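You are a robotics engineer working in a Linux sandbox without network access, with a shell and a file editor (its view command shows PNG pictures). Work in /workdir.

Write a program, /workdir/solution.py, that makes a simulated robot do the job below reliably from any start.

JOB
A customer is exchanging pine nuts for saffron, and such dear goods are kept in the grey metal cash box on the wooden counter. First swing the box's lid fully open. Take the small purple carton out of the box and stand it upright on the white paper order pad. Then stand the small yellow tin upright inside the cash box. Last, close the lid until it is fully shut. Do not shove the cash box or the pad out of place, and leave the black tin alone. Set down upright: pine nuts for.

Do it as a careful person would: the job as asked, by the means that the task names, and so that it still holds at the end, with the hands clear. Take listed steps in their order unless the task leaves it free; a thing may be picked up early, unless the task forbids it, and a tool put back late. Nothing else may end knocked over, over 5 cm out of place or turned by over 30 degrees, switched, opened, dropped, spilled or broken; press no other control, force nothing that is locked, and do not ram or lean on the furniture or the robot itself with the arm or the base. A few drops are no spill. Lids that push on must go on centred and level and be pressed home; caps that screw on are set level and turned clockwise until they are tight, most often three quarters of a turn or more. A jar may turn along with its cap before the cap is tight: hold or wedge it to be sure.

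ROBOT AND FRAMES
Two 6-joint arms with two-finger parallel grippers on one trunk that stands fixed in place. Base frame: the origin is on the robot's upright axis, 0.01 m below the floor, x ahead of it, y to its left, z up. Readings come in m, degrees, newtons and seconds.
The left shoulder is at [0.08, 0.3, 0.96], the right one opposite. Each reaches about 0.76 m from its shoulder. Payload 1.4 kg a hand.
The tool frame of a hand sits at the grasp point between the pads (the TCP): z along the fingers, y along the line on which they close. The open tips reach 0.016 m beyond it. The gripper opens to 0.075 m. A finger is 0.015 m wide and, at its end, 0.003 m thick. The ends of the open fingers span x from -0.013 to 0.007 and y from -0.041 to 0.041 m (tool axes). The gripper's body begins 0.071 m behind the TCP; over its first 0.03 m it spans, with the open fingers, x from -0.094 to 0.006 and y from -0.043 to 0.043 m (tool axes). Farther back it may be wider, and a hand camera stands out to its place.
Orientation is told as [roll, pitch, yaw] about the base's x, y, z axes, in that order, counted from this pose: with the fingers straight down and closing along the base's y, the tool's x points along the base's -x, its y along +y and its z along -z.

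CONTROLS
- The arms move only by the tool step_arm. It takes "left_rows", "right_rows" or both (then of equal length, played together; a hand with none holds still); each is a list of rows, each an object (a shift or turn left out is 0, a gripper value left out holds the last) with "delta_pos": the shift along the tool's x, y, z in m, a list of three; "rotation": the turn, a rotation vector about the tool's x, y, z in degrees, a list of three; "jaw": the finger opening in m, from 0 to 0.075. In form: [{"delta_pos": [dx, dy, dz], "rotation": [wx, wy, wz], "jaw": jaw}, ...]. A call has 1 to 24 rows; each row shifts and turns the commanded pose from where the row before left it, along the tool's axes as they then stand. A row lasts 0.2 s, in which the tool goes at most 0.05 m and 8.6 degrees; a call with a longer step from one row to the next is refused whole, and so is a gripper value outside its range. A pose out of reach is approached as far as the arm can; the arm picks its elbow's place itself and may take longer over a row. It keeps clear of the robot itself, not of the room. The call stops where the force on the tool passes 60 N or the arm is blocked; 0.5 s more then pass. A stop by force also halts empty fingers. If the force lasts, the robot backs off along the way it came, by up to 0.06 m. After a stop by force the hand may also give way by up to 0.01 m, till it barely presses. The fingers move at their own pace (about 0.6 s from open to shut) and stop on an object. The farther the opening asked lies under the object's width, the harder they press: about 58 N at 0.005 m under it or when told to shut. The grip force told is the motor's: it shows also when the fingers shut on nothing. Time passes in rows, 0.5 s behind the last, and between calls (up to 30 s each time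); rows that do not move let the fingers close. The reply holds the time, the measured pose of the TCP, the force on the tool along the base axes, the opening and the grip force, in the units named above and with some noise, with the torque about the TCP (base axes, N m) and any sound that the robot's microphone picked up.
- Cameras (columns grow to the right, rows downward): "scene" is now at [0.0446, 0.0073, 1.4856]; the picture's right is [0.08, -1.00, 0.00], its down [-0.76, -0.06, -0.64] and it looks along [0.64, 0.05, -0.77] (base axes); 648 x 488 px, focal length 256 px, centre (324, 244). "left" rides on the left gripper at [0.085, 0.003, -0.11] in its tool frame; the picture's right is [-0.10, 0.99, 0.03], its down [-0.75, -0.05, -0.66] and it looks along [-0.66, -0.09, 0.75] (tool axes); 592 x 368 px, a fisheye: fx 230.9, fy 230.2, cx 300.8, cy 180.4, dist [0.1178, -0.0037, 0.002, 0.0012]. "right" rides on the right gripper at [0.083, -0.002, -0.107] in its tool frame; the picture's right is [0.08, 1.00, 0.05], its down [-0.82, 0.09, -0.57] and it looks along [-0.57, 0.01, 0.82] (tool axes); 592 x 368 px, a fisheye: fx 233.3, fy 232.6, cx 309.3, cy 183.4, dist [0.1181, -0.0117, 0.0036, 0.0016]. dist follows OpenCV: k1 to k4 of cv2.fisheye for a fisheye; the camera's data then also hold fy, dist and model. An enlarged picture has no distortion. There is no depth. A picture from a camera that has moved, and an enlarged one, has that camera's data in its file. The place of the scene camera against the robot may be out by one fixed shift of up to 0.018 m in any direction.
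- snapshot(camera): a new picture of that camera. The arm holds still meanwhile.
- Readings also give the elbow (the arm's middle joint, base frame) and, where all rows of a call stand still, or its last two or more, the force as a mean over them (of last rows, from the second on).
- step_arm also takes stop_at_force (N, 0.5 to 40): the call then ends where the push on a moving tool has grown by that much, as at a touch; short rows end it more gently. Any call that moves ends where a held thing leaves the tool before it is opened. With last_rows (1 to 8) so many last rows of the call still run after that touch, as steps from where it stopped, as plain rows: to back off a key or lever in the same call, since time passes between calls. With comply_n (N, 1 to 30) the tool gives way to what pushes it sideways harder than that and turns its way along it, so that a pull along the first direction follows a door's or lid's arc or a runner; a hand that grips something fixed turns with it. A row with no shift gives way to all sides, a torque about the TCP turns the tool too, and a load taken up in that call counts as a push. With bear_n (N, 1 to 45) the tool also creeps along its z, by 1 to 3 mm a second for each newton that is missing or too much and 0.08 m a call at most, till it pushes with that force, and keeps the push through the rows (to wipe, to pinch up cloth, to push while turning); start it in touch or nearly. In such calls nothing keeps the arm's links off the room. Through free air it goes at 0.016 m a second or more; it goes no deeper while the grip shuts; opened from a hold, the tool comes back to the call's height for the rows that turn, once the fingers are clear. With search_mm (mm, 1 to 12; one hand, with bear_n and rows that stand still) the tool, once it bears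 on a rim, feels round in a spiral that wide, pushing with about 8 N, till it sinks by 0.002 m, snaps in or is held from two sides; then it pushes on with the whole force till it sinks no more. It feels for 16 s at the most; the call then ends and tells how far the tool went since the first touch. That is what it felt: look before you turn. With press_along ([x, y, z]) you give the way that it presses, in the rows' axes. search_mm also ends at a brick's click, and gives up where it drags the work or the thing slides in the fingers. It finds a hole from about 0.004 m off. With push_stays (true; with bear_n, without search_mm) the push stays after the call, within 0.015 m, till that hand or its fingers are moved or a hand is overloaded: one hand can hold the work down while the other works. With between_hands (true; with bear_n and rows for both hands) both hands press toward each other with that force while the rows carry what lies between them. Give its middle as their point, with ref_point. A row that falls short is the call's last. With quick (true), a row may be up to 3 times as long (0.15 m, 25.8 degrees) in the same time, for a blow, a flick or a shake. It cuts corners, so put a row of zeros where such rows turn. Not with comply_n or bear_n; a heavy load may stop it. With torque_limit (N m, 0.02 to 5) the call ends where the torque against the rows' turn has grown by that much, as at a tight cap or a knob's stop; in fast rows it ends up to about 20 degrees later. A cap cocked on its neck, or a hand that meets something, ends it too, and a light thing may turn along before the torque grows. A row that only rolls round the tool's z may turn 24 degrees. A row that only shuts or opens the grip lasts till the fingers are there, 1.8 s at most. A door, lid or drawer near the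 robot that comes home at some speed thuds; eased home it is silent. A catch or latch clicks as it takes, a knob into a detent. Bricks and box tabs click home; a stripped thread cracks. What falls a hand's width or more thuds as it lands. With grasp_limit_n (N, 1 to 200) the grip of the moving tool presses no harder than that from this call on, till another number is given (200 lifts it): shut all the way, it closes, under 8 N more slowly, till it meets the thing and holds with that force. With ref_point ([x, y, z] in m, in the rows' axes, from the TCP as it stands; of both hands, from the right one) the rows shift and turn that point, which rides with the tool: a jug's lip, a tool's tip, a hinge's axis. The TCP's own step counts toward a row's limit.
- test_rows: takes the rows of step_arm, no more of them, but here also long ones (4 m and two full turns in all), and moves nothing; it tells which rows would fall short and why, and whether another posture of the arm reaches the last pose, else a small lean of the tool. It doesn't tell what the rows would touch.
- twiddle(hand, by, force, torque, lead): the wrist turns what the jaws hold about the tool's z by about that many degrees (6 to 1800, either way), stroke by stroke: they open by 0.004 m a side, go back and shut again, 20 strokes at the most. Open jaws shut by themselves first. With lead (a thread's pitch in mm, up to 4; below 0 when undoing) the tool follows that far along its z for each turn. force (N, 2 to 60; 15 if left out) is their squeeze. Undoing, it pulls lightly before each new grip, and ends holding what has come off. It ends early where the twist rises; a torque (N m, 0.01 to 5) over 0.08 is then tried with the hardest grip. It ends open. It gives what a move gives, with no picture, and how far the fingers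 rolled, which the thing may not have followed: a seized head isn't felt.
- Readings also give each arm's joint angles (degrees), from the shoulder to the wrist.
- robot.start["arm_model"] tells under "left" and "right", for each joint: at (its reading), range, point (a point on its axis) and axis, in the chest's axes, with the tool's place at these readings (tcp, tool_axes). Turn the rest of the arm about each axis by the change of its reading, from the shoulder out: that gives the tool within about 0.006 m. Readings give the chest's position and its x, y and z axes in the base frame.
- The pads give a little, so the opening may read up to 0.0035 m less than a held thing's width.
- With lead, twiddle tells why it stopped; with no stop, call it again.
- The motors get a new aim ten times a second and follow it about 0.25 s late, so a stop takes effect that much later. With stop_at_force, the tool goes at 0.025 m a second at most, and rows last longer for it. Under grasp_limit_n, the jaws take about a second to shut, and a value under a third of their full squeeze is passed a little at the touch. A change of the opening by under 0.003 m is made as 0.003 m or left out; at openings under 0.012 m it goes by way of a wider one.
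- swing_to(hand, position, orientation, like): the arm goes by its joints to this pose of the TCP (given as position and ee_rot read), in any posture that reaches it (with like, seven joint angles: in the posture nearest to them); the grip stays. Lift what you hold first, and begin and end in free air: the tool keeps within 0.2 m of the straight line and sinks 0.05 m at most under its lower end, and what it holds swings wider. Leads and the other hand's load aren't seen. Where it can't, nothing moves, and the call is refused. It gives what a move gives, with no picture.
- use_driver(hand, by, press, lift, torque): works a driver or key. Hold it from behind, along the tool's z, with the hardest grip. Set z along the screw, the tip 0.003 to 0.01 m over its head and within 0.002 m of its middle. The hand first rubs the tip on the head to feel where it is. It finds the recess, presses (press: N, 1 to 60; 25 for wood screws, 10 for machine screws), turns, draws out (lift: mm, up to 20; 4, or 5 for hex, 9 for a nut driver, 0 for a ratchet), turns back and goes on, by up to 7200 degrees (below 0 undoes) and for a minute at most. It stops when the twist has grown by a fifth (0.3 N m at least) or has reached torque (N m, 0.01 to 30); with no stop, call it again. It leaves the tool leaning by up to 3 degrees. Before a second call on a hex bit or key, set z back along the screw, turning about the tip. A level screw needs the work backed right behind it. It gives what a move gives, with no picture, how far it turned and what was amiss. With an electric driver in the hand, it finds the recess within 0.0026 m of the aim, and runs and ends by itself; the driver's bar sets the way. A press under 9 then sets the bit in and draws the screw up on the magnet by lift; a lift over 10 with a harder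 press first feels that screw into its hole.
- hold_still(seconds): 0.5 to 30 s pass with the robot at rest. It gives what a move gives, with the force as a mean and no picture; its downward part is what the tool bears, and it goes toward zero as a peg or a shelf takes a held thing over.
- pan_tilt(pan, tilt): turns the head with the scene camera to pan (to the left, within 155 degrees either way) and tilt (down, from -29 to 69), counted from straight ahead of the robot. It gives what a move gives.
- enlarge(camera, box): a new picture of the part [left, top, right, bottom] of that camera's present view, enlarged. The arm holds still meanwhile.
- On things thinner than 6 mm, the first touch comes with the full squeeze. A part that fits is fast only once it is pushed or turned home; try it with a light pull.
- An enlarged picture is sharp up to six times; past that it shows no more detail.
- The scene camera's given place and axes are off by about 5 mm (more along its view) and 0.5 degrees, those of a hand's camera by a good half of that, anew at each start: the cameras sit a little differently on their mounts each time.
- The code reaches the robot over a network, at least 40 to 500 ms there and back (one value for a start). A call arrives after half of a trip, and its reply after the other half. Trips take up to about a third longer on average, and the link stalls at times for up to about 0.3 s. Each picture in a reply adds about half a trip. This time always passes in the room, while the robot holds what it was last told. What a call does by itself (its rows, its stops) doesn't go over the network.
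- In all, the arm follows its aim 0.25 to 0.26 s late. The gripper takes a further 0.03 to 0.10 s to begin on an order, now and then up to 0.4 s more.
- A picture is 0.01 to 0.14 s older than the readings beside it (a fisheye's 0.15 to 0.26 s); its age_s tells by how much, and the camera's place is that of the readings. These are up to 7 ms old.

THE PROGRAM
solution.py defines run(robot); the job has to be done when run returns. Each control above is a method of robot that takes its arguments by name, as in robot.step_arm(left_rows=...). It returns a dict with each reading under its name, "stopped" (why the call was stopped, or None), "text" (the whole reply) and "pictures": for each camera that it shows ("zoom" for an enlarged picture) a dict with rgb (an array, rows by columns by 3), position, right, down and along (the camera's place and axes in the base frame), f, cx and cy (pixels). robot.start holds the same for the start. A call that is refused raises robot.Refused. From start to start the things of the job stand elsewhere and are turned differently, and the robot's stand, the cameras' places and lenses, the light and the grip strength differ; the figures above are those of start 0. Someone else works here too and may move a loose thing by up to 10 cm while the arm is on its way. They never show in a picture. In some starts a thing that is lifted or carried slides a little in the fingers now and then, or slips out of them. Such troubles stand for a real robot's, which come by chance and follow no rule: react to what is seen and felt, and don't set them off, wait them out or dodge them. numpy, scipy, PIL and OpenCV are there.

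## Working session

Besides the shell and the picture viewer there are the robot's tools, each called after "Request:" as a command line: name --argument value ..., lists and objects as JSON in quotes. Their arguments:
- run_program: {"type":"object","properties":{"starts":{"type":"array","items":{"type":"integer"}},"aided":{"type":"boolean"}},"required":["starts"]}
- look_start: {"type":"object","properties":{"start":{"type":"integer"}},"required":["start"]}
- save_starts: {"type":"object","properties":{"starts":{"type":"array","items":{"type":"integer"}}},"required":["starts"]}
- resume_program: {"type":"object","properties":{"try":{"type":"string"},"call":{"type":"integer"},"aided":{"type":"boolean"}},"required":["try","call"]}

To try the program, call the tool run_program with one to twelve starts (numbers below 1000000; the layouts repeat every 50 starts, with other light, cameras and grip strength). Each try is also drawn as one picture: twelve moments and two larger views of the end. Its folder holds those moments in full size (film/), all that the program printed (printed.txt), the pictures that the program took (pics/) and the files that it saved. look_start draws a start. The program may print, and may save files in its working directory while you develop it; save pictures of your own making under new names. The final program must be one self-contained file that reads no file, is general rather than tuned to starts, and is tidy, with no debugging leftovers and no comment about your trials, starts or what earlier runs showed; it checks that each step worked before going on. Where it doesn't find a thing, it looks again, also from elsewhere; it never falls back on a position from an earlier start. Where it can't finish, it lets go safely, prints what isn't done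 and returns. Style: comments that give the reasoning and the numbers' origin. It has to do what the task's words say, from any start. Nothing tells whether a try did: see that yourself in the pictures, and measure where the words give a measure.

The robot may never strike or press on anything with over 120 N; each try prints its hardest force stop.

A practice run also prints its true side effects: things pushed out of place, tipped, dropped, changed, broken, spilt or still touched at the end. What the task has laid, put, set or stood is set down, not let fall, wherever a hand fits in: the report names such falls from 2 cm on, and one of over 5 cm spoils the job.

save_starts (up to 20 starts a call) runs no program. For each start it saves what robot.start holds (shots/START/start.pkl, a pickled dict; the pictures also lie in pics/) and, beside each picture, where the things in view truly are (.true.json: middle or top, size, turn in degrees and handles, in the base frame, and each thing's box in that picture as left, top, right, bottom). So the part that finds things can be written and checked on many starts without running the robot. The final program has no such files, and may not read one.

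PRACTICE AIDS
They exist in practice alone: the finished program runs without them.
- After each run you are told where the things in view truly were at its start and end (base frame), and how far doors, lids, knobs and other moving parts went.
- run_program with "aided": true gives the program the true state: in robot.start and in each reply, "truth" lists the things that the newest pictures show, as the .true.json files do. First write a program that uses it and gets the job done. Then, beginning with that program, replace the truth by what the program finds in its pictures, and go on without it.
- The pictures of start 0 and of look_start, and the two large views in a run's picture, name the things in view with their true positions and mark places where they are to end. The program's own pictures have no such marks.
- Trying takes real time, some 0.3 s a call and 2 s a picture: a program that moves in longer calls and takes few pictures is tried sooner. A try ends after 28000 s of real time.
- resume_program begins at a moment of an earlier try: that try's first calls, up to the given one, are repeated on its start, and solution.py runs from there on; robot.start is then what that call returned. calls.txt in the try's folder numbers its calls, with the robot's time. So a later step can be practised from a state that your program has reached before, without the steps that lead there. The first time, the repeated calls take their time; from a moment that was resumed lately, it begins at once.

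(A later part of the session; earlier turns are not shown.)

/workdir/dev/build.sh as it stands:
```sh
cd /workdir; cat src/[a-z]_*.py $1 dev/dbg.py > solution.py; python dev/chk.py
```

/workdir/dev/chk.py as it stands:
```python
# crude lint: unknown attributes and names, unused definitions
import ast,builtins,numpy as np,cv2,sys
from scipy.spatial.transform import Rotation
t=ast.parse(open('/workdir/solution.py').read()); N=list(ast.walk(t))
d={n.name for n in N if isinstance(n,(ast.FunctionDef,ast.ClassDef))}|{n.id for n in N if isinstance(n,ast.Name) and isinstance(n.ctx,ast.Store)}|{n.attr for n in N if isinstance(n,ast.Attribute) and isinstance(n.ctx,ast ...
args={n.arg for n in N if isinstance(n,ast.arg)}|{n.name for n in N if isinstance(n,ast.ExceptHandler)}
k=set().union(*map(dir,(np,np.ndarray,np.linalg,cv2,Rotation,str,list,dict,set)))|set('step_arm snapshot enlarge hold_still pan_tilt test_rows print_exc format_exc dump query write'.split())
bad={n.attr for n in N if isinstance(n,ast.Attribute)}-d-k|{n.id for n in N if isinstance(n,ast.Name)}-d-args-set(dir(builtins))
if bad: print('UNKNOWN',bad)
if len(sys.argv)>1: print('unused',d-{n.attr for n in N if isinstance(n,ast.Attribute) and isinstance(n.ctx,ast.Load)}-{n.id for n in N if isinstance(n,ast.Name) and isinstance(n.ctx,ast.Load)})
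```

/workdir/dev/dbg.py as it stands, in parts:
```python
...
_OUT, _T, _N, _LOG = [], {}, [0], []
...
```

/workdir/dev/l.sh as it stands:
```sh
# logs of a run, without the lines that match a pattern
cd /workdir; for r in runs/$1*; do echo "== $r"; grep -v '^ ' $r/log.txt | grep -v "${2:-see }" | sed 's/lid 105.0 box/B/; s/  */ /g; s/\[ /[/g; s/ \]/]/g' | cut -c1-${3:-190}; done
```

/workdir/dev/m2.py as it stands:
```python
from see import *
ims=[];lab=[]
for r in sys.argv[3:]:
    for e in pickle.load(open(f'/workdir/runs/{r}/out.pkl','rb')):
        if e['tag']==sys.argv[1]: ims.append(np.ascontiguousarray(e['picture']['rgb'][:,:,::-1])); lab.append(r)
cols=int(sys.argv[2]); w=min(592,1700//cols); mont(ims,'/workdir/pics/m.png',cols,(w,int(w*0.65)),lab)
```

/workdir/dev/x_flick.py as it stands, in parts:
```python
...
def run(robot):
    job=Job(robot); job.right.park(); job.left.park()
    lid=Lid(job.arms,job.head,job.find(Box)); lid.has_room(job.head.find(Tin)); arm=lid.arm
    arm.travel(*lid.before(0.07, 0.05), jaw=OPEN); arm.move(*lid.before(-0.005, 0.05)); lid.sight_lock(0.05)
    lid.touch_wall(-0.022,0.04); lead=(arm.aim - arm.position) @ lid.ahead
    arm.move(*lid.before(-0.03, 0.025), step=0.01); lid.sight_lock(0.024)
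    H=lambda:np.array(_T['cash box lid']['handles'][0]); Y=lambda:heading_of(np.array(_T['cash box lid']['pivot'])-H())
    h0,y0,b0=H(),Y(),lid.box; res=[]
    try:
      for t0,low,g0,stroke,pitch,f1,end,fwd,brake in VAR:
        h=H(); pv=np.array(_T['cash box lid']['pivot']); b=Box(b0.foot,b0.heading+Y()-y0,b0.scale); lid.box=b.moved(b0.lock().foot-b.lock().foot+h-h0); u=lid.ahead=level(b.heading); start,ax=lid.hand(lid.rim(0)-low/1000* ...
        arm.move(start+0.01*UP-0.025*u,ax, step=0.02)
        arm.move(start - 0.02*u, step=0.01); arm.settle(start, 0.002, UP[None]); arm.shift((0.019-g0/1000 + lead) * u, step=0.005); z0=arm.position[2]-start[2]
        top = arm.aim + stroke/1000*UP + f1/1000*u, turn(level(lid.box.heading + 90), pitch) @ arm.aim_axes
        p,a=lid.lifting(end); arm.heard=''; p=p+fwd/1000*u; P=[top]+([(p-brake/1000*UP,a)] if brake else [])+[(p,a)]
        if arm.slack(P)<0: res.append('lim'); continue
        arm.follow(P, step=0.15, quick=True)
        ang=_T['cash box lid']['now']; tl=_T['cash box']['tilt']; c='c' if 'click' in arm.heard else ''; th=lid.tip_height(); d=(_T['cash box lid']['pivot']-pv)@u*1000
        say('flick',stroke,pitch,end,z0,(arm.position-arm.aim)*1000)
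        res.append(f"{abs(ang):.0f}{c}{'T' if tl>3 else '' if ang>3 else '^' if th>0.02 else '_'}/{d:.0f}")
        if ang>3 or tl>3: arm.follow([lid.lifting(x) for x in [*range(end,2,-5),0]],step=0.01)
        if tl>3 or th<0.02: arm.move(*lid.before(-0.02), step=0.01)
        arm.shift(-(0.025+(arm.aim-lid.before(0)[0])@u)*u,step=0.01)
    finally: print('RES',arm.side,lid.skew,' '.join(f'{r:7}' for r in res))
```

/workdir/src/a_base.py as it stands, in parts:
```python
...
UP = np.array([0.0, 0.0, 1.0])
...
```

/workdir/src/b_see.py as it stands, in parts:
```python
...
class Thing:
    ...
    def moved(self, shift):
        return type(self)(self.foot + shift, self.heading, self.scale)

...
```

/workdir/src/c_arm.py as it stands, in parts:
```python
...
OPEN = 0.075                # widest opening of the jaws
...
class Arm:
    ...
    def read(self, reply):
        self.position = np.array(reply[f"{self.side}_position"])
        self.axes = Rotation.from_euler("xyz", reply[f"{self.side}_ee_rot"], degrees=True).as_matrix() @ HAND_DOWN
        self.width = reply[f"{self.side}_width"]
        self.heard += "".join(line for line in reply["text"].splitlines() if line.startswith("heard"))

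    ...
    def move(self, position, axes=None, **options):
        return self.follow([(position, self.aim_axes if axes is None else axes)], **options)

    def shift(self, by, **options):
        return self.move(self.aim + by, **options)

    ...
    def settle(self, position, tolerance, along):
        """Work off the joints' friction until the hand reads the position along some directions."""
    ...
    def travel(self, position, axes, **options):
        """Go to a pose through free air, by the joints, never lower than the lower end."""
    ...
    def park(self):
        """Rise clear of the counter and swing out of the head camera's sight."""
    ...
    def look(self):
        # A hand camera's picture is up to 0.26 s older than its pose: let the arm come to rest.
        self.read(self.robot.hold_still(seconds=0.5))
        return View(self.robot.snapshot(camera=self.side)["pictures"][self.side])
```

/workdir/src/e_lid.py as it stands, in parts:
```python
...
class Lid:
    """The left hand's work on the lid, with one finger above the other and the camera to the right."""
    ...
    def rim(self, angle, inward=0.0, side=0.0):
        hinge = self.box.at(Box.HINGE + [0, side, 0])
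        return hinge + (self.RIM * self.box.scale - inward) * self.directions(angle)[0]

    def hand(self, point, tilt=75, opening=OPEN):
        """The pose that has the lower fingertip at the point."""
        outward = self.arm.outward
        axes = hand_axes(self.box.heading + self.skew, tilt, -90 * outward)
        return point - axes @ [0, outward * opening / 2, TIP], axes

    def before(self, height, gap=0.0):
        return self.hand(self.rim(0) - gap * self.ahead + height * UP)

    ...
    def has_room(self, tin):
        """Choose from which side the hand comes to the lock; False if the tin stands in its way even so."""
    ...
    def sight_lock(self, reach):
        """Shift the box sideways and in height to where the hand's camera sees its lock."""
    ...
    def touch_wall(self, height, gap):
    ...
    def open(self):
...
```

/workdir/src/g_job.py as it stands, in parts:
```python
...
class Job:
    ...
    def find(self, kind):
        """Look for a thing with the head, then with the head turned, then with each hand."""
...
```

Request:
run_program --starts '[26,76,13,37,5]' --aided true

```text
start 26: the program ran to its end; ended at 185 s after 157 calls; force stops 0; side effects: cash box was pushed out of place; cash box hangs over the edge; picture: runs/036_start26/film.png
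truly, at the start (base frame, m): cash box lid middle [0.58, 0.147, 0.963], turned to -0.0 degrees (shut 0.0, open 105.0); saffron carton middle [0.563, 0.147, 0.924], turned 88.0 degrees; order pad middle [0.715, -0.14, 0.894], turned -93.0 degrees; pine nut tin middle [0.464, -0.125, 0.921], turned -171.0 degrees; pepper tin middle [0.484, -0.253, 0.921], turned 128.0 degrees; cash box middle [0.582, 0.146, 0.915], turned -92.0 degrees
truly, at the end (base frame, m): cash box lid middle [0.536, 0.196, 0.963], turned to -0.0 degrees (shut 0.0, open 105.0); saffron carton middle [0.518, 0.113, 0.924], turned 110.0 degrees; order pad middle [0.715, -0.14, 0.894], turned -93.0 degrees; pine nut tin middle [0.464, -0.125, 0.921], turned -171.0 degrees; cash box top [0.538, 0.197, 0.894], turned -72.0 degrees; cash box middle [0.538, 0.197, 0.915], turned -72.0 degrees; pepper tin middle [0.484, -0.253, 0.921], turned 128.0 degrees
truly, parts that move: cash box lid turns from 0 (shut) to 105 (open) degrees: -0 at the start, -0 to 34.9 on the way, -0 at the end; cash register void key slides from 0 (shut) to 4 (open) mm: -0 at the start, -0 to -0 on the way, -0 at the end
RES left 0 31/-5   0^/-4   0^/0    0^/-1   0^/-3   0^/-1   0^/-1   35/-3   0^/-5   0^/-4   0T/-12  0T/-4   0T/8    0^/58

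start 76: the program ran to its end; ended at 11 s after 7 calls; force stops 0; side effects: none; picture: runs/036_start76/film.png
truly, at the start (base frame, m): cash box lid middle [0.58, 0.147, 0.963], turned to -0.0 degrees (shut 0.0, open 105.0); saffron carton middle [0.563, 0.147, 0.924], turned 88.0 degrees; order pad middle [0.715, -0.14, 0.894], turned -93.0 degrees; pine nut tin middle [0.464, -0.125, 0.921], turned -171.0 degrees; pepper tin middle [0.484, -0.253, 0.921], turned 128.0 degrees; cash box middle [0.582, 0.146, 0.915], turned -92.0 degrees
truly, at the end (base frame, m): cash box lid middle [0.58, 0.147, 0.963], turned to -0.0 degrees (shut 0.0, open 105.0); saffron carton middle [0.563, 0.147, 0.924], turned 88.0 degrees; order pad middle [0.715, -0.14, 0.894], turned -93.0 degrees; pine nut tin middle [0.464, -0.125, 0.921], turned -171.0 degrees; pepper tin middle [0.484, -0.253, 0.921], turned 128.0 degrees
truly, parts that move: cash box lid turns from 0 (shut) to 105 (open) degrees: -0 at the start, -0 to -0 on the way, -0 at the end; cash register void key slides from 0 (shut) to 4 (open) mm: -0 at the start, -0 to -0 on the way, -0 at the end; cash register drawer release key slides from 0 (shut) to 4 (open) mm: -0 at the start, -0 to -0 on the way, -0 at the end
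AttributeError("'NoneType' object has no attribute 'points'")

start 13: the program ran to its end; ended at 184 s after 157 calls; force stops 0; side effects: cash box was pushed out of place; cash box hangs over the edge; picture: runs/036_start13/film.png
truly, at the start (base frame, m): cash box lid middle [0.548, 0.096, 0.979], turned to -0.0 degrees (shut 0.0, open 105.0); saffron carton middle [0.531, 0.091, 0.939], turned 107.0 degrees; order pad middle [0.582, -0.228, 0.908], turned 36.0 degrees; pine nut tin middle [0.425, -0.197, 0.934], turned -165.0 degrees; cash box top [0.55, 0.097, 0.908], turned -73.0 degrees; pepper tin middle [0.444, -0.285, 0.934], turned 131.0 degrees; cash box middle [0.55, 0.097, 0.93], turned -73.0 degrees; cash register void key middle [0.666, -0.359, 1.072], slid to -0.0 (shut 0.0, open 0.004); cash register drawer release key middle [0.67, -0.411, 1.072], slid to -0.0 (shut 0.0, open 0.004); cash register drawer middle [0.686, -0.508, 0.938], slid to 0.0 (shut 0.0, open 0.24)
truly, at the end (base frame, m): cash box lid middle [0.603, 0.124, 0.979], turned to -0.0 degrees (shut 0.0, open 105.0); saffron carton middle [0.576, 0.066, 0.939], turned 93.0 degrees; order pad middle [0.582, -0.228, 0.908], turned 36.0 degrees; pine nut tin middle [0.425, -0.197, 0.934], turned -165.0 degrees; cash box middle [0.605, 0.125, 0.93], turned -84.0 degrees; pepper tin middle [0.444, -0.285, 0.934], turned 131.0 degrees
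truly, parts that move: cash box lid turns from 0 (shut) to 105 (open) degrees: -0 at the start, -0 to 35.5 on the way, -0 at the end; cash register void key slides from 0 (shut) to 4 (open) mm: -0 at the start, -0 to -0 on the way, -0 at the end; cash register drawer release key slides from 0 (shut) to 4 (open) mm: -0 at the start, -0 to -0 on the way, -0 at the end; cash register drawer slides from 0 (shut) to 240 (open) mm: 0 at the start, 0 to 0 on the way, 0 at the end; cash register bag key slides from 0 (shut) to 4 (open) mm: -0 at the start, -0 to -0 on the way, -0 at the end; cash register juice key slides from 0 (shut) to 4 (open) mm: -0 at the start, -0 to -0 on the way, -0 at the end; cash register total key slides from 0 (shut) to 4 (open) mm: -0 at the start, -0 to -0 on the way, -0 at the end; cash register chestnuts key slides from 0 (shut) to 4 (open) mm: -0 at the start, -0 to -0 on the way, -0 at the end
RES right 0 29/2    26/4    0^/2    0^/2    0c^/1   0^/4    0^/4    30/5    35/6    31/16   lim     0c^/-1  22/7    36/1

start 37: the program ran to its end; ended at 160 s after 134 calls; force stops 0; side effects: cash box was pushed out of place; cash box hangs over the edge; picture: runs/036_start37/film.png
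truly, at the start (base frame, m): cash box lid middle [0.492, 0.058, 0.976], turned to -0.0 degrees (shut 0.0, open 105.0); saffron carton middle [0.475, 0.056, 0.937], turned 99.0 degrees; order pad middle [0.502, -0.255, 0.907], turned 163.0 degrees; pine nut tin middle [0.482, -0.158, 0.932], turned -129.0 degrees; pepper tin middle [0.365, -0.341, 0.932], turned 38.0 degrees; cash box middle [0.494, 0.058, 0.928], turned -81.0 degrees; cash register drawer release key middle [0.605, -0.48, 1.071], slid to -0.0 (shut 0.0, open 0.004); cash register void key middle [0.603, -0.428, 1.071], slid to -0.0 (shut 0.0, open 0.004); cash register total key middle [0.608, -0.584, 1.071], slid to -0.0 (shut 0.0, open 0.004); cash register drawer middle [0.616, -0.577, 0.937], slid to 0.0 (shut 0.0, open 0.24); cash register juice key middle [0.655, -0.478, 1.071], slid to -0.0 (shut 0.0, open 0.004); cash register bag key middle [0.653, -0.426, 1.071], slid to -0.0 (shut 0.0, open 0.004); cash register chestnuts key middle [0.656, -0.53, 1.071], slid to -0.0 (shut 0.0, open 0.004); cash register parsley key middle [0.658, -0.582, 1.071], slid to -0.0 (shut 0.0, open 0.004)
truly, at the end (base frame, m): cash box lid middle [0.654, 0.126, 0.976], turned to -0.0 degrees (shut 0.0, open 105.0); saffron carton middle [0.638, 0.118, 0.937], turned 119.0 degrees; order pad middle [0.502, -0.255, 0.907], turned 163.0 degrees; pine nut tin middle [0.482, -0.158, 0.932], turned -129.0 degrees; cash box top [0.656, 0.127, 0.907], turned -61.0 degrees; cash box middle [0.656, 0.127, 0.928], turned -61.0 degrees
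truly, parts that move: cash box lid turns from 0 (shut) to 105 (open) degrees: -0 at the start, -0 to 33.5 on the way, -0 at the end; cash register drawer release key slides from 0 (shut) to 4 (open) mm: -0 at the start, -0 to -0 on the way, -0 at the end; cash register void key slides from 0 (shut) to 4 (open) mm: -0 at the start, -0 to -0 on the way, -0 at the end; cash register total key slides from 0 (shut) to 4 (open) mm: -0 at the start, -0 to -0 on the way, -0 at the end; cash register drawer slides from 0 (shut) to 240 (open) mm: 0 at the start, 0 to 0 on the way, 0 at the end; cash register juice key slides from 0 (shut) to 4 (open) mm: -0 at the start, -0 to -0 on the way, -0 at the end; cash register bag key slides from 0 (shut) to 4 (open) mm: -0 at the start, -0 to -0 on the way, -0 at the end; cash register chestnuts key slides from 0 (shut) to 4 (open) mm: -0 at the start, -0 to -0 on the way, -0 at the end
RES right 0 34/1    0^/23   0^/23   0^/32   0^/33   0c^/7   29/22   18/-1   0c^/2   0c^/23  lim     0c^/4   18/13   32T/5

start 5: the program ran to its end; ended at 198 s after 151 calls; force stops 0; side effects: cash box was pushed out of place; the hand isn't clear of cash box lid; picture: runs/036_start5/film.png
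truly, at the start (base frame, m): cash box lid middle [0.453, 0.084, 0.968], turned to -0.0 degrees (shut 0.0, open 105.0); saffron carton middle [0.435, 0.08, 0.926], turned 104.0 degrees; order pad middle [0.583, -0.133, 0.895], turned 142.0 degrees; pine nut tin middle [0.368, -0.167, 0.922], turned 52.0 degrees; pepper tin middle [0.363, -0.312, 0.922], turned 44.0 degrees; cash box middle [0.455, 0.085, 0.918], turned -76.0 degrees; cash register total key middle [0.644, -0.451, 1.06], slid to -0.0 (shut 0.0, open 0.004); cash register drawer release key middle [0.632, -0.348, 1.06], slid to -0.0 (shut 0.0, open 0.004); cash register void key middle [0.626, -0.296, 1.06], slid to -0.0 (shut 0.0, open 0.004); cash register drawer middle [0.652, -0.444, 0.926], slid to 0.0 (shut 0.0, open 0.24)
truly, at the end (base frame, m): cash box lid middle [0.53, 0.118, 0.968], turned to -0.0 degrees (shut 0.0, open 105.0); saffron carton middle [0.511, 0.117, 0.926], turned 94.0 degrees; order pad middle [0.583, -0.133, 0.895], turned 142.0 degrees; pine nut tin middle [0.368, -0.167, 0.922], turned 52.0 degrees; cash box middle [0.533, 0.118, 0.918], turned -86.0 degrees; pepper tin middle [0.363, -0.312, 0.922], turned 44.0 degrees; cash register void key middle [0.626, -0.296, 1.06], slid to -0.0 (shut 0.0, open 0.004)
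truly, parts that move: cash box lid turns from 0 (shut) to 105 (open) degrees: -0 at the start, -0 to 36.6 on the way, -0 at the end; cash register total key slides from 0 (shut) to 4 (open) mm: -0 at the start, -0 to -0 on the way, -0 at the end; cash register drawer release key slides from 0 (shut) to 4 (open) mm: -0 at the start, -0 to -0 on the way, -0 at the end; cash register void key slides from 0 (shut) to 4 (open) mm: -0 at the start, -0 to -0 on the way, -0 at the end; cash register drawer slides from 0 (shut) to 240 (open) mm: 0 at the start, 0 to 0 on the way, 0 at the end; cash register chestnuts key slides from 0 (shut) to 4 (open) mm: -0 at the start, -0 to -0 on the way, -0 at the end; cash register juice key slides from 0 (shut) to 4 (open) mm: -0 at the start, -0 to -0 on the way, -0 at the end; cash register parsley key slides from 0 (shut) to 4 (open) mm: -0 at the start, -0 to -0 on the way, -0 at the end
RES right 8 29/-0   0^/2    0^/4    0^/1    0^/2    0^/2    0^/4    28/2    37/3    34/13   0^/26   13/13   16/5    30/3
```

```bash
cd /workdir && python - <<'E'
s=open('dev/x_flick.py').read()
s="""VAR=[(80,35,0,120,10,5,28,8,0),(84,30,0,120,10,5,28,8,0),(88,25,0,120,10,5,28,8,0),(80,35,0,110,10,5,26,8,0),(84,30,0,105,10,5,26,8,0),(80,35,0,135,5,6,32,10,0),(84,30,0,135,0,8,30,10,0),
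(80,35,0,148,0,8,32,12,0),(80,35,0,135,10,5,34,10,0),(80,35,0,148,10,5,38,10,0),(80,35,0,120,10,5,28,14,0),(80,35,0,120,10,2,28,10,0),(80,35,0,120,10,5,28,8,0),(84,30,0,120,10,5,28,8,0)]
"""+s[s.index('def run'):]
s=s.replace("job.head.find(Tin))","job.find(Tin))")
open('dev/x_flick.py','w').write(s)
E
sh dev/build.sh dev/x_flick.py; cat runs/036_start76/log.txt | head -5 | cut -c1-150; ls runs/036_start76/pics
```

```text
#7 see cash box [0.565 0.146 0.9  ] -2.442 0.9189 score 0.6333 || lid -0.0 box 0,0 y0 t0 carton [0.563, 0.147, 0.924] t0 y88 tin [0.464, -0.125, 0.921
Traceback (most recent call last):
  File "solution.py", line 1181, in run
    try: _run(_Wrap(robot))
         ~~~~^^^^^^^^^^^^^^
000_left.json
000_left.png
000_right.json
000_right.png
000_scene.json
000_scene.png
007_scene.json
007_scene.png
008_zoom.json
008_zoom.png
```

Request:
run_program --starts '[26,126,13,37,5,54]' --aided true

```text
start 26: the program ran to its end; ended at 152 s after 129 calls; force stops 0; side effects: cash box was pushed out of place; cash box is still touched; picture: runs/037_start26/film.png
truly, at the start (base frame, m): cash box lid middle [0.58, 0.147, 0.963], turned to -0.0 degrees (shut 0.0, open 105.0); saffron carton middle [0.563, 0.147, 0.924], turned 88.0 degrees; order pad middle [0.715, -0.14, 0.894], turned -93.0 degrees; pine nut tin middle [0.464, -0.125, 0.921], turned -171.0 degrees; pepper tin middle [0.484, -0.253, 0.921], turned 128.0 degrees; cash box middle [0.582, 0.146, 0.915], turned -92.0 degrees
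truly, at the end (base frame, m): cash box lid middle [0.52, 0.125, 0.963], turned to -0.0 degrees (shut 0.0, open 105.0); saffron carton middle [0.573, 0.143, 0.924], turned 109.0 degrees; order pad middle [0.715, -0.14, 0.894], turned -93.0 degrees; pine nut tin middle [0.464, -0.125, 0.921], turned -171.0 degrees; cash box top [0.522, 0.125, 0.894], turned -71.0 degrees; cash box middle [0.522, 0.125, 0.915], turned -71.0 degrees; pepper tin middle [0.484, -0.253, 0.921], turned 128.0 degrees
truly, parts that move: cash box lid turns from 0 (shut) to 105 (open) degrees: -0 at the start, -0 to 35.4 on the way, -0 at the end; cash register void key slides from 0 (shut) to 4 (open) mm: -0 at the start, -0 to -0 on the way, -0 at the end
RES left 0 0T/0    34/-2   0T/-5   18T/3   0^/-12  35T/2   31T/-3  32T/-3  lim     lim     lim     lim     lim     lim

start 126: the program ran to its end; ended at 181 s after 133 calls; force stops 0; side effects: none; picture: runs/037_start126/film.png
truly, at the start (base frame, m): cash box lid middle [0.58, 0.147, 0.963], turned to -0.0 degrees (shut 0.0, open 105.0); saffron carton middle [0.563, 0.147, 0.924], turned 88.0 degrees; order pad middle [0.715, -0.14, 0.894], turned -93.0 degrees; pine nut tin middle [0.464, -0.125, 0.921], turned -171.0 degrees; pepper tin middle [0.484, -0.253, 0.921], turned 128.0 degrees; cash box middle [0.582, 0.146, 0.915], turned -92.0 degrees
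truly, at the end (base frame, m): cash box lid middle [0.593, 0.153, 0.963], turned to -0.0 degrees (shut 0.0, open 105.0); saffron carton middle [0.65, 0.154, 0.924], turned 88.0 degrees; order pad middle [0.715, -0.14, 0.894], turned -93.0 degrees; pine nut tin middle [0.464, -0.125, 0.921], turned -171.0 degrees; cash box middle [0.595, 0.153, 0.915], turned -92.0 degrees; pepper tin middle [0.484, -0.253, 0.921], turned 128.0 degrees
truly, parts that move: cash box lid turns from 0 (shut) to 105 (open) degrees: -0 at the start, -0 to -0 on the way, -0 at the end; cash register void key slides from 0 (shut) to 4 (open) mm: -0 at the start, -0 to -0 on the way, -0 at the end
RES left 0 0T/-4   0T/2    0T/-9   0T/-3   0T/-0   0T/2    0T/8    0T/-0   0^/2    0^/-38  0T/1    0^/-4   0^/4    0T/-11

start 13: the program ran to its end; ended at 176 s after 138 calls; force stops 0; side effects: none; picture: runs/037_start13/film.png
truly, at the start (base frame, m): cash box lid middle [0.548, 0.096, 0.979], turned to -0.0 degrees (shut 0.0, open 105.0); saffron carton middle [0.531, 0.091, 0.939], turned 107.0 degrees; order pad middle [0.582, -0.228, 0.908], turned 36.0 degrees; pine nut tin middle [0.425, -0.197, 0.934], turned -165.0 degrees; cash box top [0.55, 0.097, 0.908], turned -73.0 degrees; pepper tin middle [0.444, -0.285, 0.934], turned 131.0 degrees; cash box middle [0.55, 0.097, 0.93], turned -73.0 degrees; cash register void key middle [0.666, -0.359, 1.072], slid to -0.0 (shut 0.0, open 0.004); cash register drawer release key middle [0.67, -0.411, 1.072], slid to -0.0 (shut 0.0, open 0.004); cash register drawer middle [0.686, -0.508, 0.938], slid to 0.0 (shut 0.0, open 0.24)
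truly, at the end (base frame, m): cash box lid middle [0.582, 0.115, 0.979], turned to -0.0 degrees (shut 0.0, open 105.0); saffron carton middle [0.566, 0.111, 0.939], turned 104.0 degrees; order pad middle [0.582, -0.228, 0.908], turned 36.0 degrees; pine nut tin middle [0.425, -0.197, 0.934], turned -165.0 degrees; cash box middle [0.584, 0.115, 0.93], turned -77.0 degrees; pepper tin middle [0.444, -0.285, 0.934], turned 131.0 degrees
truly, parts that move: cash box lid turns from 0 (shut) to 105 (open) degrees: -0 at the start, -0 to 41.1 on the way, -0 at the end; cash register void key slides from 0 (shut) to 4 (open) mm: -0 at the start, -0 to -0 on the way, -0 at the end; cash register drawer release key slides from 0 (shut) to 4 (open) mm: -0 at the start, -0 to -0 on the way, -0 at the end; cash register drawer slides from 0 (shut) to 240 (open) mm: 0 at the start, 0 to 0 on the way, 0 at the end; cash register bag key slides from 0 (shut) to 4 (open) mm: -0 at the start, -0 to -0 on the way, -0 at the end; cash register juice key slides from 0 (shut) to 4 (open) mm: -0 at the start, -0 to -0 on the way, -0 at the end; cash register total key slides from 0 (shut) to 4 (open) mm: -0 at the start, -0 to -0 on the way, -0 at the end; cash register chestnuts key slides from 0 (shut) to 4 (open) mm: -0 at the start, -0 to -0 on the way, -0 at the end
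RES right 0 33/1    30/1    31/0    27/4    23/4    32/5    28/7    33/7    38/-1   41/1    31/5    34/0    32/0    31/-1

start 37: the program ran to its end; ended at 162 s after 135 calls; force stops 0; side effects: cash box was pushed out of place; picture: runs/037_start37/film.png
truly, at the start (base frame, m): cash box lid middle [0.492, 0.058, 0.976], turned to -0.0 degrees (shut 0.0, open 105.0); saffron carton middle [0.475, 0.056, 0.937], turned 99.0 degrees; order pad middle [0.502, -0.255, 0.907], turned 163.0 degrees; pine nut tin middle [0.482, -0.158, 0.932], turned -129.0 degrees; pepper tin middle [0.365, -0.341, 0.932], turned 38.0 degrees; cash box middle [0.494, 0.058, 0.928], turned -81.0 degrees; cash register drawer release key middle [0.605, -0.48, 1.071], slid to -0.0 (shut 0.0, open 0.004); cash register void key middle [0.603, -0.428, 1.071], slid to -0.0 (shut 0.0, open 0.004); cash register total key middle [0.608, -0.584, 1.071], slid to -0.0 (shut 0.0, open 0.004); cash register drawer middle [0.616, -0.577, 0.937], slid to 0.0 (shut 0.0, open 0.24); cash register juice key middle [0.655, -0.478, 1.071], slid to -0.0 (shut 0.0, open 0.004); cash register bag key middle [0.653, -0.426, 1.071], slid to -0.0 (shut 0.0, open 0.004); cash register chestnuts key middle [0.656, -0.53, 1.071], slid to -0.0 (shut 0.0, open 0.004); cash register parsley key middle [0.658, -0.582, 1.071], slid to -0.0 (shut 0.0, open 0.004)
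truly, at the end (base frame, m): cash box lid middle [0.358, 0.026, 0.976], turned to -0.0 degrees (shut 0.0, open 105.0); order pad middle [0.502, -0.255, 0.907], turned 163.0 degrees; pine nut tin middle [0.482, -0.158, 0.932], turned -129.0 degrees; cash box top [0.36, 0.026, 0.907], turned -75.0 degrees; cash box middle [0.36, 0.026, 0.928], turned -75.0 degrees; pepper tin middle [0.365, -0.341, 0.932], turned 38.0 degrees
truly, parts that move: cash box lid turns from 0 (shut) to 105 (open) degrees: -0 at the start, -0 to 40.2 on the way, -0 at the end; cash register drawer release key slides from 0 (shut) to 4 (open) mm: -0 at the start, -0 to -0 on the way, -0 at the end; cash register void key slides from 0 (shut) to 4 (open) mm: -0 at the start, -0 to -0 on the way, -0 at the end; cash register total key slides from 0 (shut) to 4 (open) mm: -0 at the start, -0 to -0 on the way, -0 at the end; cash register drawer slides from 0 (shut) to 240 (open) mm: 0 at the start, 0 to 0 on the way, 0 at the end; cash register juice key slides from 0 (shut) to 4 (open) mm: -0 at the start, -0 to -0 on the way, -0 at the end; cash register bag key slides from 0 (shut) to 4 (open) mm: -0 at the start, -0 to -0 on the way, -0 at the end; cash register chestnuts key slides from 0 (shut) to 4 (open) mm: -0 at the start, -0 to -0 on the way, -0 at the end
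RES right 0 35/4    29/5    32/4    29/6    34/0    0c^/-5  0c^/2   0c^/4   0c^/-7  0c^/-8  35/5    37/2    40/-7   0c^/-9

start 5: the program ran to its end; ended at 220 s after 169 calls; force stops 0; side effects: the hand isn't clear of cash box lid; picture: runs/037_start5/film.png
truly, at the start (base frame, m): cash box lid middle [0.453, 0.084, 0.968], turned to -0.0 degrees (shut 0.0, open 105.0); saffron carton middle [0.435, 0.08, 0.926], turned 104.0 degrees; order pad middle [0.583, -0.133, 0.895], turned 142.0 degrees; pine nut tin middle [0.368, -0.167, 0.922], turned 52.0 degrees; pepper tin middle [0.363, -0.312, 0.922], turned 44.0 degrees; cash box middle [0.455, 0.085, 0.918], turned -76.0 degrees; cash register total key middle [0.644, -0.451, 1.06], slid to -0.0 (shut 0.0, open 0.004); cash register drawer release key middle [0.632, -0.348, 1.06], slid to -0.0 (shut 0.0, open 0.004); cash register void key middle [0.626, -0.296, 1.06], slid to -0.0 (shut 0.0, open 0.004); cash register drawer middle [0.652, -0.444, 0.926], slid to 0.0 (shut 0.0, open 0.24)
truly, at the end (base frame, m): cash box lid middle [0.473, 0.095, 0.968], turned to -0.0 degrees (shut 0.0, open 105.0); saffron carton middle [0.455, 0.091, 0.926], turned 101.0 degrees; order pad middle [0.583, -0.133, 0.895], turned 142.0 degrees; pine nut tin middle [0.368, -0.167, 0.922], turned 52.0 degrees; cash box middle [0.476, 0.095, 0.918], turned -79.0 degrees; pepper tin middle [0.363, -0.312, 0.922], turned 44.0 degrees
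truly, parts that move: cash box lid turns from 0 (shut) to 105 (open) degrees: -0 at the start, -0 to 40.9 on the way, -0 at the end; cash register total key slides from 0 (shut) to 4 (open) mm: -0 at the start, -0 to -0 on the way, -0 at the end; cash register drawer release key slides from 0 (shut) to 4 (open) mm: -0 at the start, -0 to -0 on the way, -0 at the end; cash register void key slides from 0 (shut) to 4 (open) mm: -0 at the start, -0 to -0 on the way, -0 at the end; cash register drawer slides from 0 (shut) to 240 (open) mm: 0 at the start, 0 to 0 on the way, 0 at the end; cash register chestnuts key slides from 0 (shut) to 4 (open) mm: -0 at the start, -0 to -0 on the way, -0 at the end; cash register juice key slides from 0 (shut) to 4 (open) mm: -0 at the start, -0 to -0 on the way, -0 at the end; cash register parsley key slides from 0 (shut) to 4 (open) mm: -0 at the start, -0 to -0 on the way, -0 at the end
RES right 8 28/2    28/1    31/-1   25/4    23/2    33/2    31/3    33/2    35/1    41/0    29/4    29/1    29/-1   29/-2

start 54: the program ran to its end; ended at 218 s after 140 calls; force stops 0; side effects: cash box was pushed out of place; picture: runs/037_start54/film.png
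truly, at the start (base frame, m): cash box lid middle [0.654, 0.168, 0.99], turned to -0.0 degrees (shut 0.0, open 105.0); saffron carton middle [0.635, 0.168, 0.944], turned 90.0 degrees; order pad middle [0.662, -0.06, 0.914], turned -57.0 degrees; pine nut tin middle [0.493, -0.117, 0.939], turned 6.0 degrees; pepper tin middle [0.489, -0.195, 0.939], turned 89.0 degrees; cash box middle [0.656, 0.168, 0.938], turned -90.0 degrees; cash register drawer middle [0.721, -0.411, 0.944], slid to 0.0 (shut 0.0, open 0.24)
truly, at the end (base frame, m): cash box lid middle [0.726, 0.15, 0.99], turned to -0.0 degrees (shut 0.0, open 105.0); saffron carton middle [0.708, 0.146, 0.944], turned 105.0 degrees; order pad middle [0.663, -0.063, 0.914], turned -59.0 degrees; pine nut tin middle [0.493, -0.117, 0.939], turned 6.0 degrees; cash box top [0.728, 0.151, 0.914], turned -75.0 degrees; cash box middle [0.728, 0.151, 0.938], turned -75.0 degrees; pepper tin middle [0.489, -0.195, 0.939], turned 89.0 degrees; cash register void key middle [0.721, -0.261, 1.078], slid to -0.0 (shut 0.0, open 0.004); cash register bag key middle [0.771, -0.264, 1.078], slid to -0.0 (shut 0.0, open 0.004); cash register total key middle [0.712, -0.417, 1.078], slid to -0.0 (shut 0.0, open 0.004); cash register granita key middle [0.821, -0.267, 1.078], slid to -0.0 (shut 0.0, open 0.004)
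truly, parts that move: cash box lid turns from 0 (shut) to 105 (open) degrees: -0 at the start, -0 to 39.2 on the way, -0 at the end; cash register drawer slides from 0 (shut) to 240 (open) mm: 0 at the start, 0 to 0 on the way, 0 at the end; cash register drawer release key slides from 0 (shut) to 4 (open) mm: -0 at the start, -0 to -0 on the way, -0 at the end; cash register void key slides from 0 (shut) to 4 (open) mm: -0 at the start, -0 to -0 on the way, -0 at the end; cash register total key slides from 0 (shut) to 4 (open) mm: -0 at the start, -0 to -0 on the way, -0 at the end; cash register bag key slides from 0 (shut) to 4 (open) mm: -0 at the start, -0 to -0 on the way, -0 at the end; cash register granita key slides from 0 (shut) to 4 (open) mm: -0 at the start, -0 to -0 on the way, -0 at the end
RES left 0 30/4    30/2    28/3    25/7    23/5    32/5    25/12   32/1    34/7    39/1    30/6    31/1    28/5    23/5
```

```bash
cd /workdir && cat > dev/x_lock.py <<'E'
def zoom(robot,arm,tag):
    robot.snapshot(camera=arm.side); p=robot.enlarge(camera=arm.side,box=[215,95,455,245])['pictures']['zoom']; _OUT.append(dict(tag=tag,picture=p))
def run(robot):
    job=Job(robot); job.right.park(); job.left.park()
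    lid=Lid(job.arms,job.head,job.find(Box)); lid.has_room(job.find(Tin)); arm=lid.arm; u=lid.ahead
    arm.travel(*lid.before(0.07, 0.05), jaw=OPEN); arm.move(*lid.before(-0.005, 0.05)); lid.sight_lock(0.05)
    lid.touch_wall(-0.022,0.04); arm.move(*lid.before(-0.03, 0.025), step=0.01); lid.sight_lock(0.024)
    print('N',_N[0],repr(lid.box.foot.tolist()),lid.box.heading,lid.box.scale,_T['cash box lid']['pivot'])
    P=lambda:np.array(_T['cash box lid']['handles'][0]); p0=P(); b0=lid.box
    for side,h in ((0,-0.024),(0.035,-0.024),(0,-0.024),(0,0.005),(0,0.018),(0.05,0.012)):
        lid.box=b0.moved(P()-p0); p1=P()
        pos,ax=lid.hand(lid.rim(0,0,side)+h*UP,80)
        arm.move(pos-0.018*u,ax,step=0.01); arm.settle(pos,0.001,UP[None])
        for i in range(14):
            arm.shift(0.003*u)
            if (P()-p1)@u>0.0015: break
        print(side,h,'gap',round(((arm.position-pos)@u-(P()-p1)@u)*1000,1),'z',round((arm.position-pos)[2]*1000,1),'lead',round((arm.aim-arm.position)@u*1000,1)); zoom(robot,arm,'z')
        arm.shift(-0.025*u)
E
sh dev/build.sh dev/x_lock.py
```

```text
(no output)
```

Request:
run_program --starts '[126]' --aided true

```text
start 126: the program ran to its end; ended at 101 s after 121 calls; force stops 0; side effects: the hand isn't clear of cash box lid; picture: runs/038_start126/film.png
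truly, at the start (base frame, m): cash box lid middle [0.58, 0.147, 0.963], turned to -0.0 degrees (shut 0.0, open 105.0); saffron carton middle [0.563, 0.147, 0.924], turned 88.0 degrees; order pad middle [0.715, -0.14, 0.894], turned -93.0 degrees; pine nut tin middle [0.464, -0.125, 0.921], turned -171.0 degrees; pepper tin middle [0.484, -0.253, 0.921], turned 128.0 degrees; cash box middle [0.582, 0.146, 0.915], turned -92.0 degrees
truly, at the end (base frame, m): cash box lid middle [0.6, 0.142, 0.963], turned to -0.0 degrees (shut 0.0, open 105.0); saffron carton middle [0.583, 0.143, 0.924], turned 89.0 degrees; order pad middle [0.715, -0.14, 0.894], turned -93.0 degrees; pine nut tin middle [0.464, -0.125, 0.921], turned -171.0 degrees; cash box middle [0.602, 0.142, 0.915], turned -91.0 degrees; pepper tin middle [0.484, -0.253, 0.921], turned 128.0 degrees
truly, parts that move: cash box lid turns from 0 (shut) to 105 (open) degrees: -0 at the start, -0 to -0 on the way, -0 at the end; cash register void key slides from 0 (shut) to 4 (open) mm: -0 at the start, -0 to -0 on the way, -0 at the end
N 41 [0.5801226544872403, 0.14141013519124238, 0.8999999923952469] -2.1024973682378043 0.9292110278536656 [0.666, 0.143, 0.942]
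0 -0.024 gap -1.3 z 3.7 lead 2.2
0.035 -0.024 gap -0.7 z -2.8 lead 2.7
0 -0.024 gap -1.6 z 8.2 lead 2.6
0 0.005 gap -8.1 z 6.2 lead 2.1
0 0.018 gap 0.9 z -1.1 lead 1.0
0.05 0.012 gap -0.3 z 1.2 lead 0.3
```

```bash
cd /workdir/dev && python m2.py z 3 038_start126
```

```text
(no output)
```

View /workdir/pics/m.png

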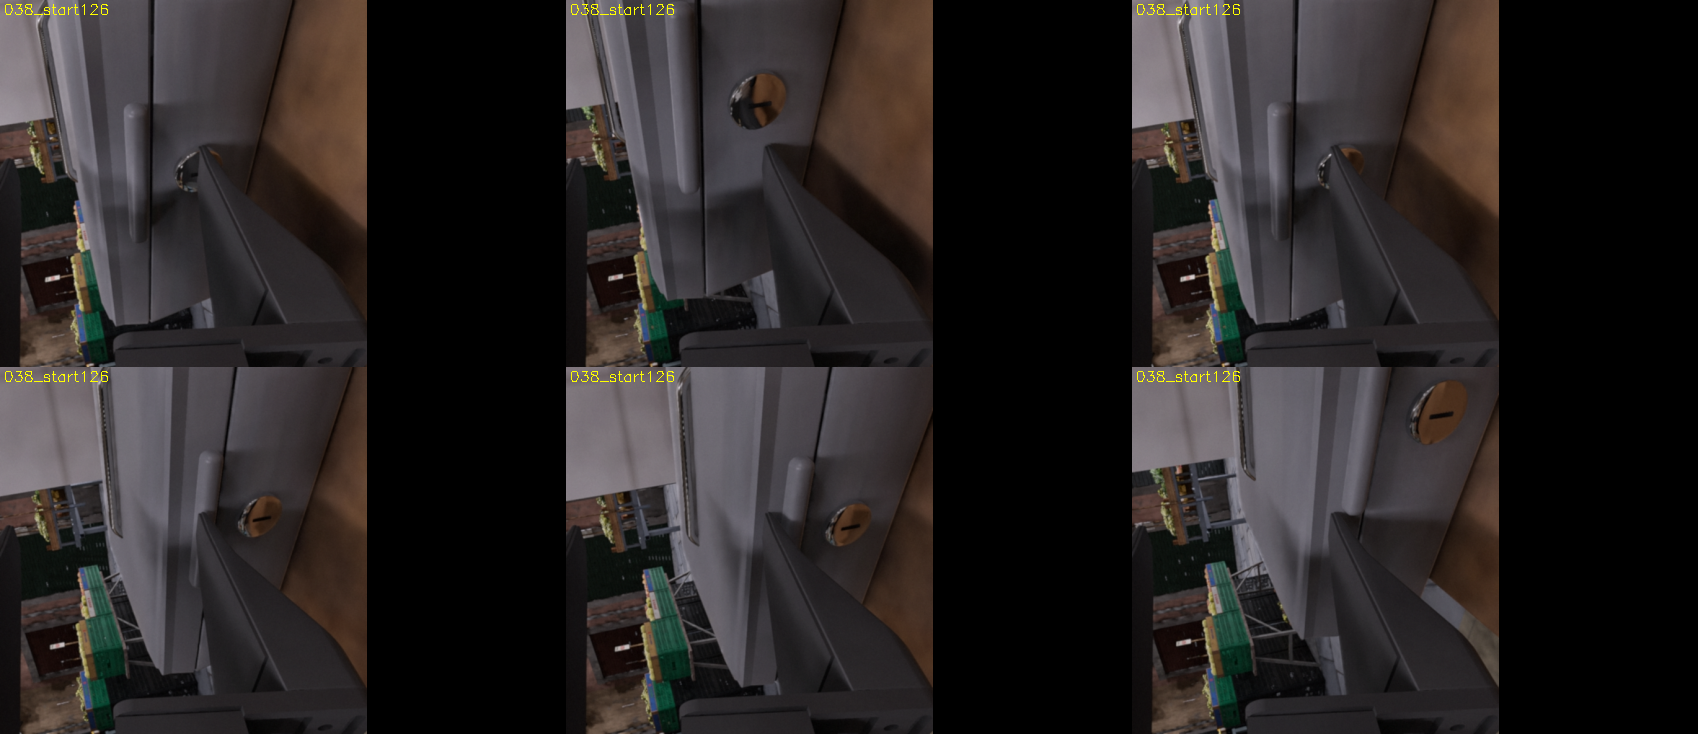

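```bash
cd /workdir; ls runs | head -22 | tr '\n' ' '; for r in runs/00[2-9]* runs/01[0-1]*; do echo "== $r"; grep -i 'lid' $r/printed.txt | cut -c1-130 | head -12; done | head -90
```

```text
002_start1 005_start0 005_start47 006_start0 007_start0 008_start0 008_start3 009_start5 009_start6 010_start6 011_start0 012_start0 013_start0 014_start0 015_start0 016_start0 017_start0 018_start0 019_start0 020_start0 021_start0 021_start2 == runs/002_start1
== runs/005_start0
<class 'list'> [{'name': 'cash box lid', 'centre': [0.509, 0.063, 0.988], 'handles': [[0.423, 0.075, 0.971]], 'moves': 'turns', 'a
== runs/005_start47
<class 'list'> [{'name': 'cash box lid', 'centre': [0.588, 0.12, 0.962], 'handles': [[0.516, 0.151, 0.947]], 'moves': 'turns', 'ax
== runs/006_start0
== runs/007_start0
== runs/008_start0
   lid -0.0 [0.597, 0.05, 0.965]
   lid -0.0 [0.597, 0.05, 0.965]
   lid -0.0 [0.597, 0.05, 0.965]
   lid -0.0 [0.597, 0.05, 0.965]
   lid -0.0 [0.597, 0.05, 0.965]
   lid -0.0 [0.597, 0.05, 0.965]
   lid -0.0 [0.597, 0.05, 0.965]
   lid -0.0 [0.597, 0.05, 0.965]
== runs/008_start3
   lid -0.0 [0.589, 0.124, 0.948]
   lid -0.0 [0.589, 0.124, 0.948]
   lid -0.0 [0.589, 0.124, 0.948]
   lid -0.0 [0.589, 0.124, 0.948]
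   lid -0.0 [0.589, 0.124, 0.948]
   lid -0.0 [0.589, 0.124, 0.948]
   lid -0.0 [0.589, 0.124, 0.948]
   lid -0.0 [0.589, 0.124, 0.948]
== runs/009_start5
   lid -0.0 [0.539, 0.105, 0.946]
   lid 0.0 [0.539, 0.105, 0.946]
   lid 0.0 [0.54, 0.105, 0.946]
   lid 0.1 [0.549, 0.11, 0.946]
   lid -0.0 [0.56, 0.116, 0.946]
   lid -0.0 [0.56, 0.116, 0.946]
   lid -0.0 [0.56, 0.116, 0.946]
   lid -0.0 [0.56, 0.116, 0.946]
   lid -0.0 [0.56, 0.116, 0.946]
== runs/009_start6
   lid -0.0 [0.587, 0.077, 0.962]
   lid -0.0 [0.587, 0.077, 0.962]
   lid 0.0 [0.587, 0.077, 0.962]
   lid 0.1 [0.59, 0.079, 0.962]
   lid 0.1 [0.6, 0.086, 0.961]
   lid 0.1 [0.611, 0.094, 0.961]
   lid -0.0 [0.609, 0.093, 0.962]
   lid -0.0 [0.609, 0.093, 0.962]
   lid -0.0 [0.609, 0.093, 0.962]
== runs/010_start6
   lid -0.0 [0.587, 0.077, 0.962] 0 [0.508, 0.048, 0.934] [-0.13, 0.0, 0.2]
   lid 0.0 [0.586, 0.079, 0.962] 0 [0.507, 0.05, 0.934] [-0.18, -0.19, 0.16]
   lid 0.0 [0.584, 0.082, 0.962] 0 [0.505, 0.052, 0.934] [-0.14, -0.14, 0.11]
   lid 0.1 [0.579, 0.086, 0.962] 0 [0.5, 0.057, 0.935] [-0.28, -0.15, 0.04]
   lid 0.1 [0.576, 0.089, 0.964] 2 [0.496, 0.061, 0.938] [-0.16, -0.14, -0.07]
   lid 0.1 [0.572, 0.092, 0.967] 3 [0.492, 0.064, 0.941] [-0.08, -0.07, -0.03]
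   lid 0.1 [0.571, 0.095, 0.976] 4 [0.491, 0.066, 0.95] [-0.02, -0.07, -0.1]
   lid 0.1 [0.573, 0.094, 0.986] 4 [0.493, 0.066, 0.96] [0.02, -0.05, -0.07]
   lid 0.1 [0.574, 0.094, 0.995] 4 [0.494, 0.066, 0.97] [-0.03, -0.08, -0.06]
== runs/011_start0
   # 28 lid -0.0 box tilt 0 [0.511, 0.063, 0.937] -98.0grep: runs/002_start1/printed.txt: No such file or directory
```

```bash
cd /workdir; sh dev/l.sh 037_start26 'see \|lock' 150 | sed -n 3,22p; sh dev/l.sh 037_start126 'see \|lock' 150 | sed -n 4,12p
```

```text
#52 touched 3.6 [25.4 -2. -1.1] || lid -0.0 box 3,-1 y0 t0 carton [0.566, 0.146, 0.924] t0 y88
#59 flick 120 10 28 0.001492 [-2.5 -1.4 -14.1] || lid 0.0 box 2,0 y0 t35 carton [0.635, 0.145, 0.929] t38 y88
#66 flick 120 10 28 0.001834 [-1.767 -1.695 -0.67] || lid 34.3 box -19,-2 y3 t1 carton [0.616, 0.146, 0.924] t1 y91
#67 !! None ['heard: click'] || lid -0.0 box -18,-2 y4 t4 carton [0.618, 0.146, 0.925] t4 y91
#75 flick 120 10 28 0.005965 [-1.4 -1.2 -8.9] || lid 0.0 box -34,2 y4 t39 carton [0.598, 0.15, 0.928] t41 y92
#82 flick 110 10 26 -0.002708 [-1.1 0.4 -8.8] || lid 18.0 box -53,-4 y9 t14 carton [0.583, 0.149, 0.928] t14 y97
#83 !! None ['heard: click'] || lid -0.0 box -53,-7 y11 t6 carton [0.583, 0.148, 0.925] t6 y99
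#89 flick 105 10 26 -0.002066 [-0.6 -2.2 -1.9] || lid -0.0 box -61,-9 y12 t0 carton [0.567, 0.146, 0.924] t0 y100
#94 flick 135 5 32 -0.002508 [-0.6 -0.9 6.2] || lid 35.4 box -61,-9 y13 t5 carton [0.569, 0.146, 0.926] t5 y101
#95 !! None ['heard: click'] || lid -0.0 box -57,-11 y15 t2 carton [0.572, 0.146, 0.925] t2 y103
#101 flick 135 0 30 -0.002566 [-5. -0.4 -0.8] || lid 30.6 box -62,-13 y15 t7 carton [0.573, 0.146, 0.926] t7 y103
#102 !! None ['heard: click'] || lid -0.0 box -58,-15 y18 t6 carton [0.577, 0.146, 0.926] t6 y106
#108 flick 148 0 32 -0.003508 [-1.8 -0.5 3.5] || lid 32.2 box -63,-18 y19 t9 carton [0.572, 0.144, 0.926] t9 y107
#109 !! None ['heard: click'] || lid -0.0 box -60,-20 y21 t7 carton [0.575, 0.144, 0.926] t7 y109
#129 end || lid -0.0 box -60,-21 y21 t0 carton [0.573, 0.143, 0.924] t0 y109
#45 flick 120 10 28 0.003191 [-1.7 -0.9 -13.3] || lid 0.0 box -1,0 y1 t37 carton [0.631, 0.146, 0.929] t39 y89
#52 flick 120 10 28 0.004433 [2. 2.5 -14.4] || lid 0.0 box 8,3 y-1 t35 carton [0.641, 0.147, 0.929] t38 y87
#59 flick 120 10 28 0.003364 [-9.2 -3.5 -15.9] || lid 0.0 box 0,1 y0 t35 carton [0.633, 0.146, 0.929] t38 y88
#66 flick 110 10 26 0.002891 [-3.7 -0.1 -12.9] || lid 0.0 box 10,2 y-1 t34 carton [0.643, 0.146, 0.929] t37 y87
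#74 flick 105 10 26 0.006733 [-6.4 -2.2 -21.6] || lid 0.0 box 18,2 y-1 t29 carton [0.653, 0.146, 0.929] t32 y87
#81 flick 135 5 32 0.002591 [-4.7 -5.7 -20.4] || lid 0.0 box 27,1 y1 t36 carton [0.66, 0.146, 0.929] t39 y89
#88 flick 135 0 30 0.003933 [-7. -2.1 -31.8] || lid 0.0 box 36,3 y0 t28 carton [0.67, 0.147, 0.929] t28 y88
#95 flick 148 0 32 0.003691 [-7.3 -3.1 -20.] || lid 0.0 box 35,3 y-1 t36 carton [0.668, 0.147, 0.929] t39 y87
#102 flick 135 10 34 0.003691 [-4.1 0.8 11.] || lid -0.0 box 42,3 y-1 t0 carton [0.678, 0.147, 0.924] t0 y87
```

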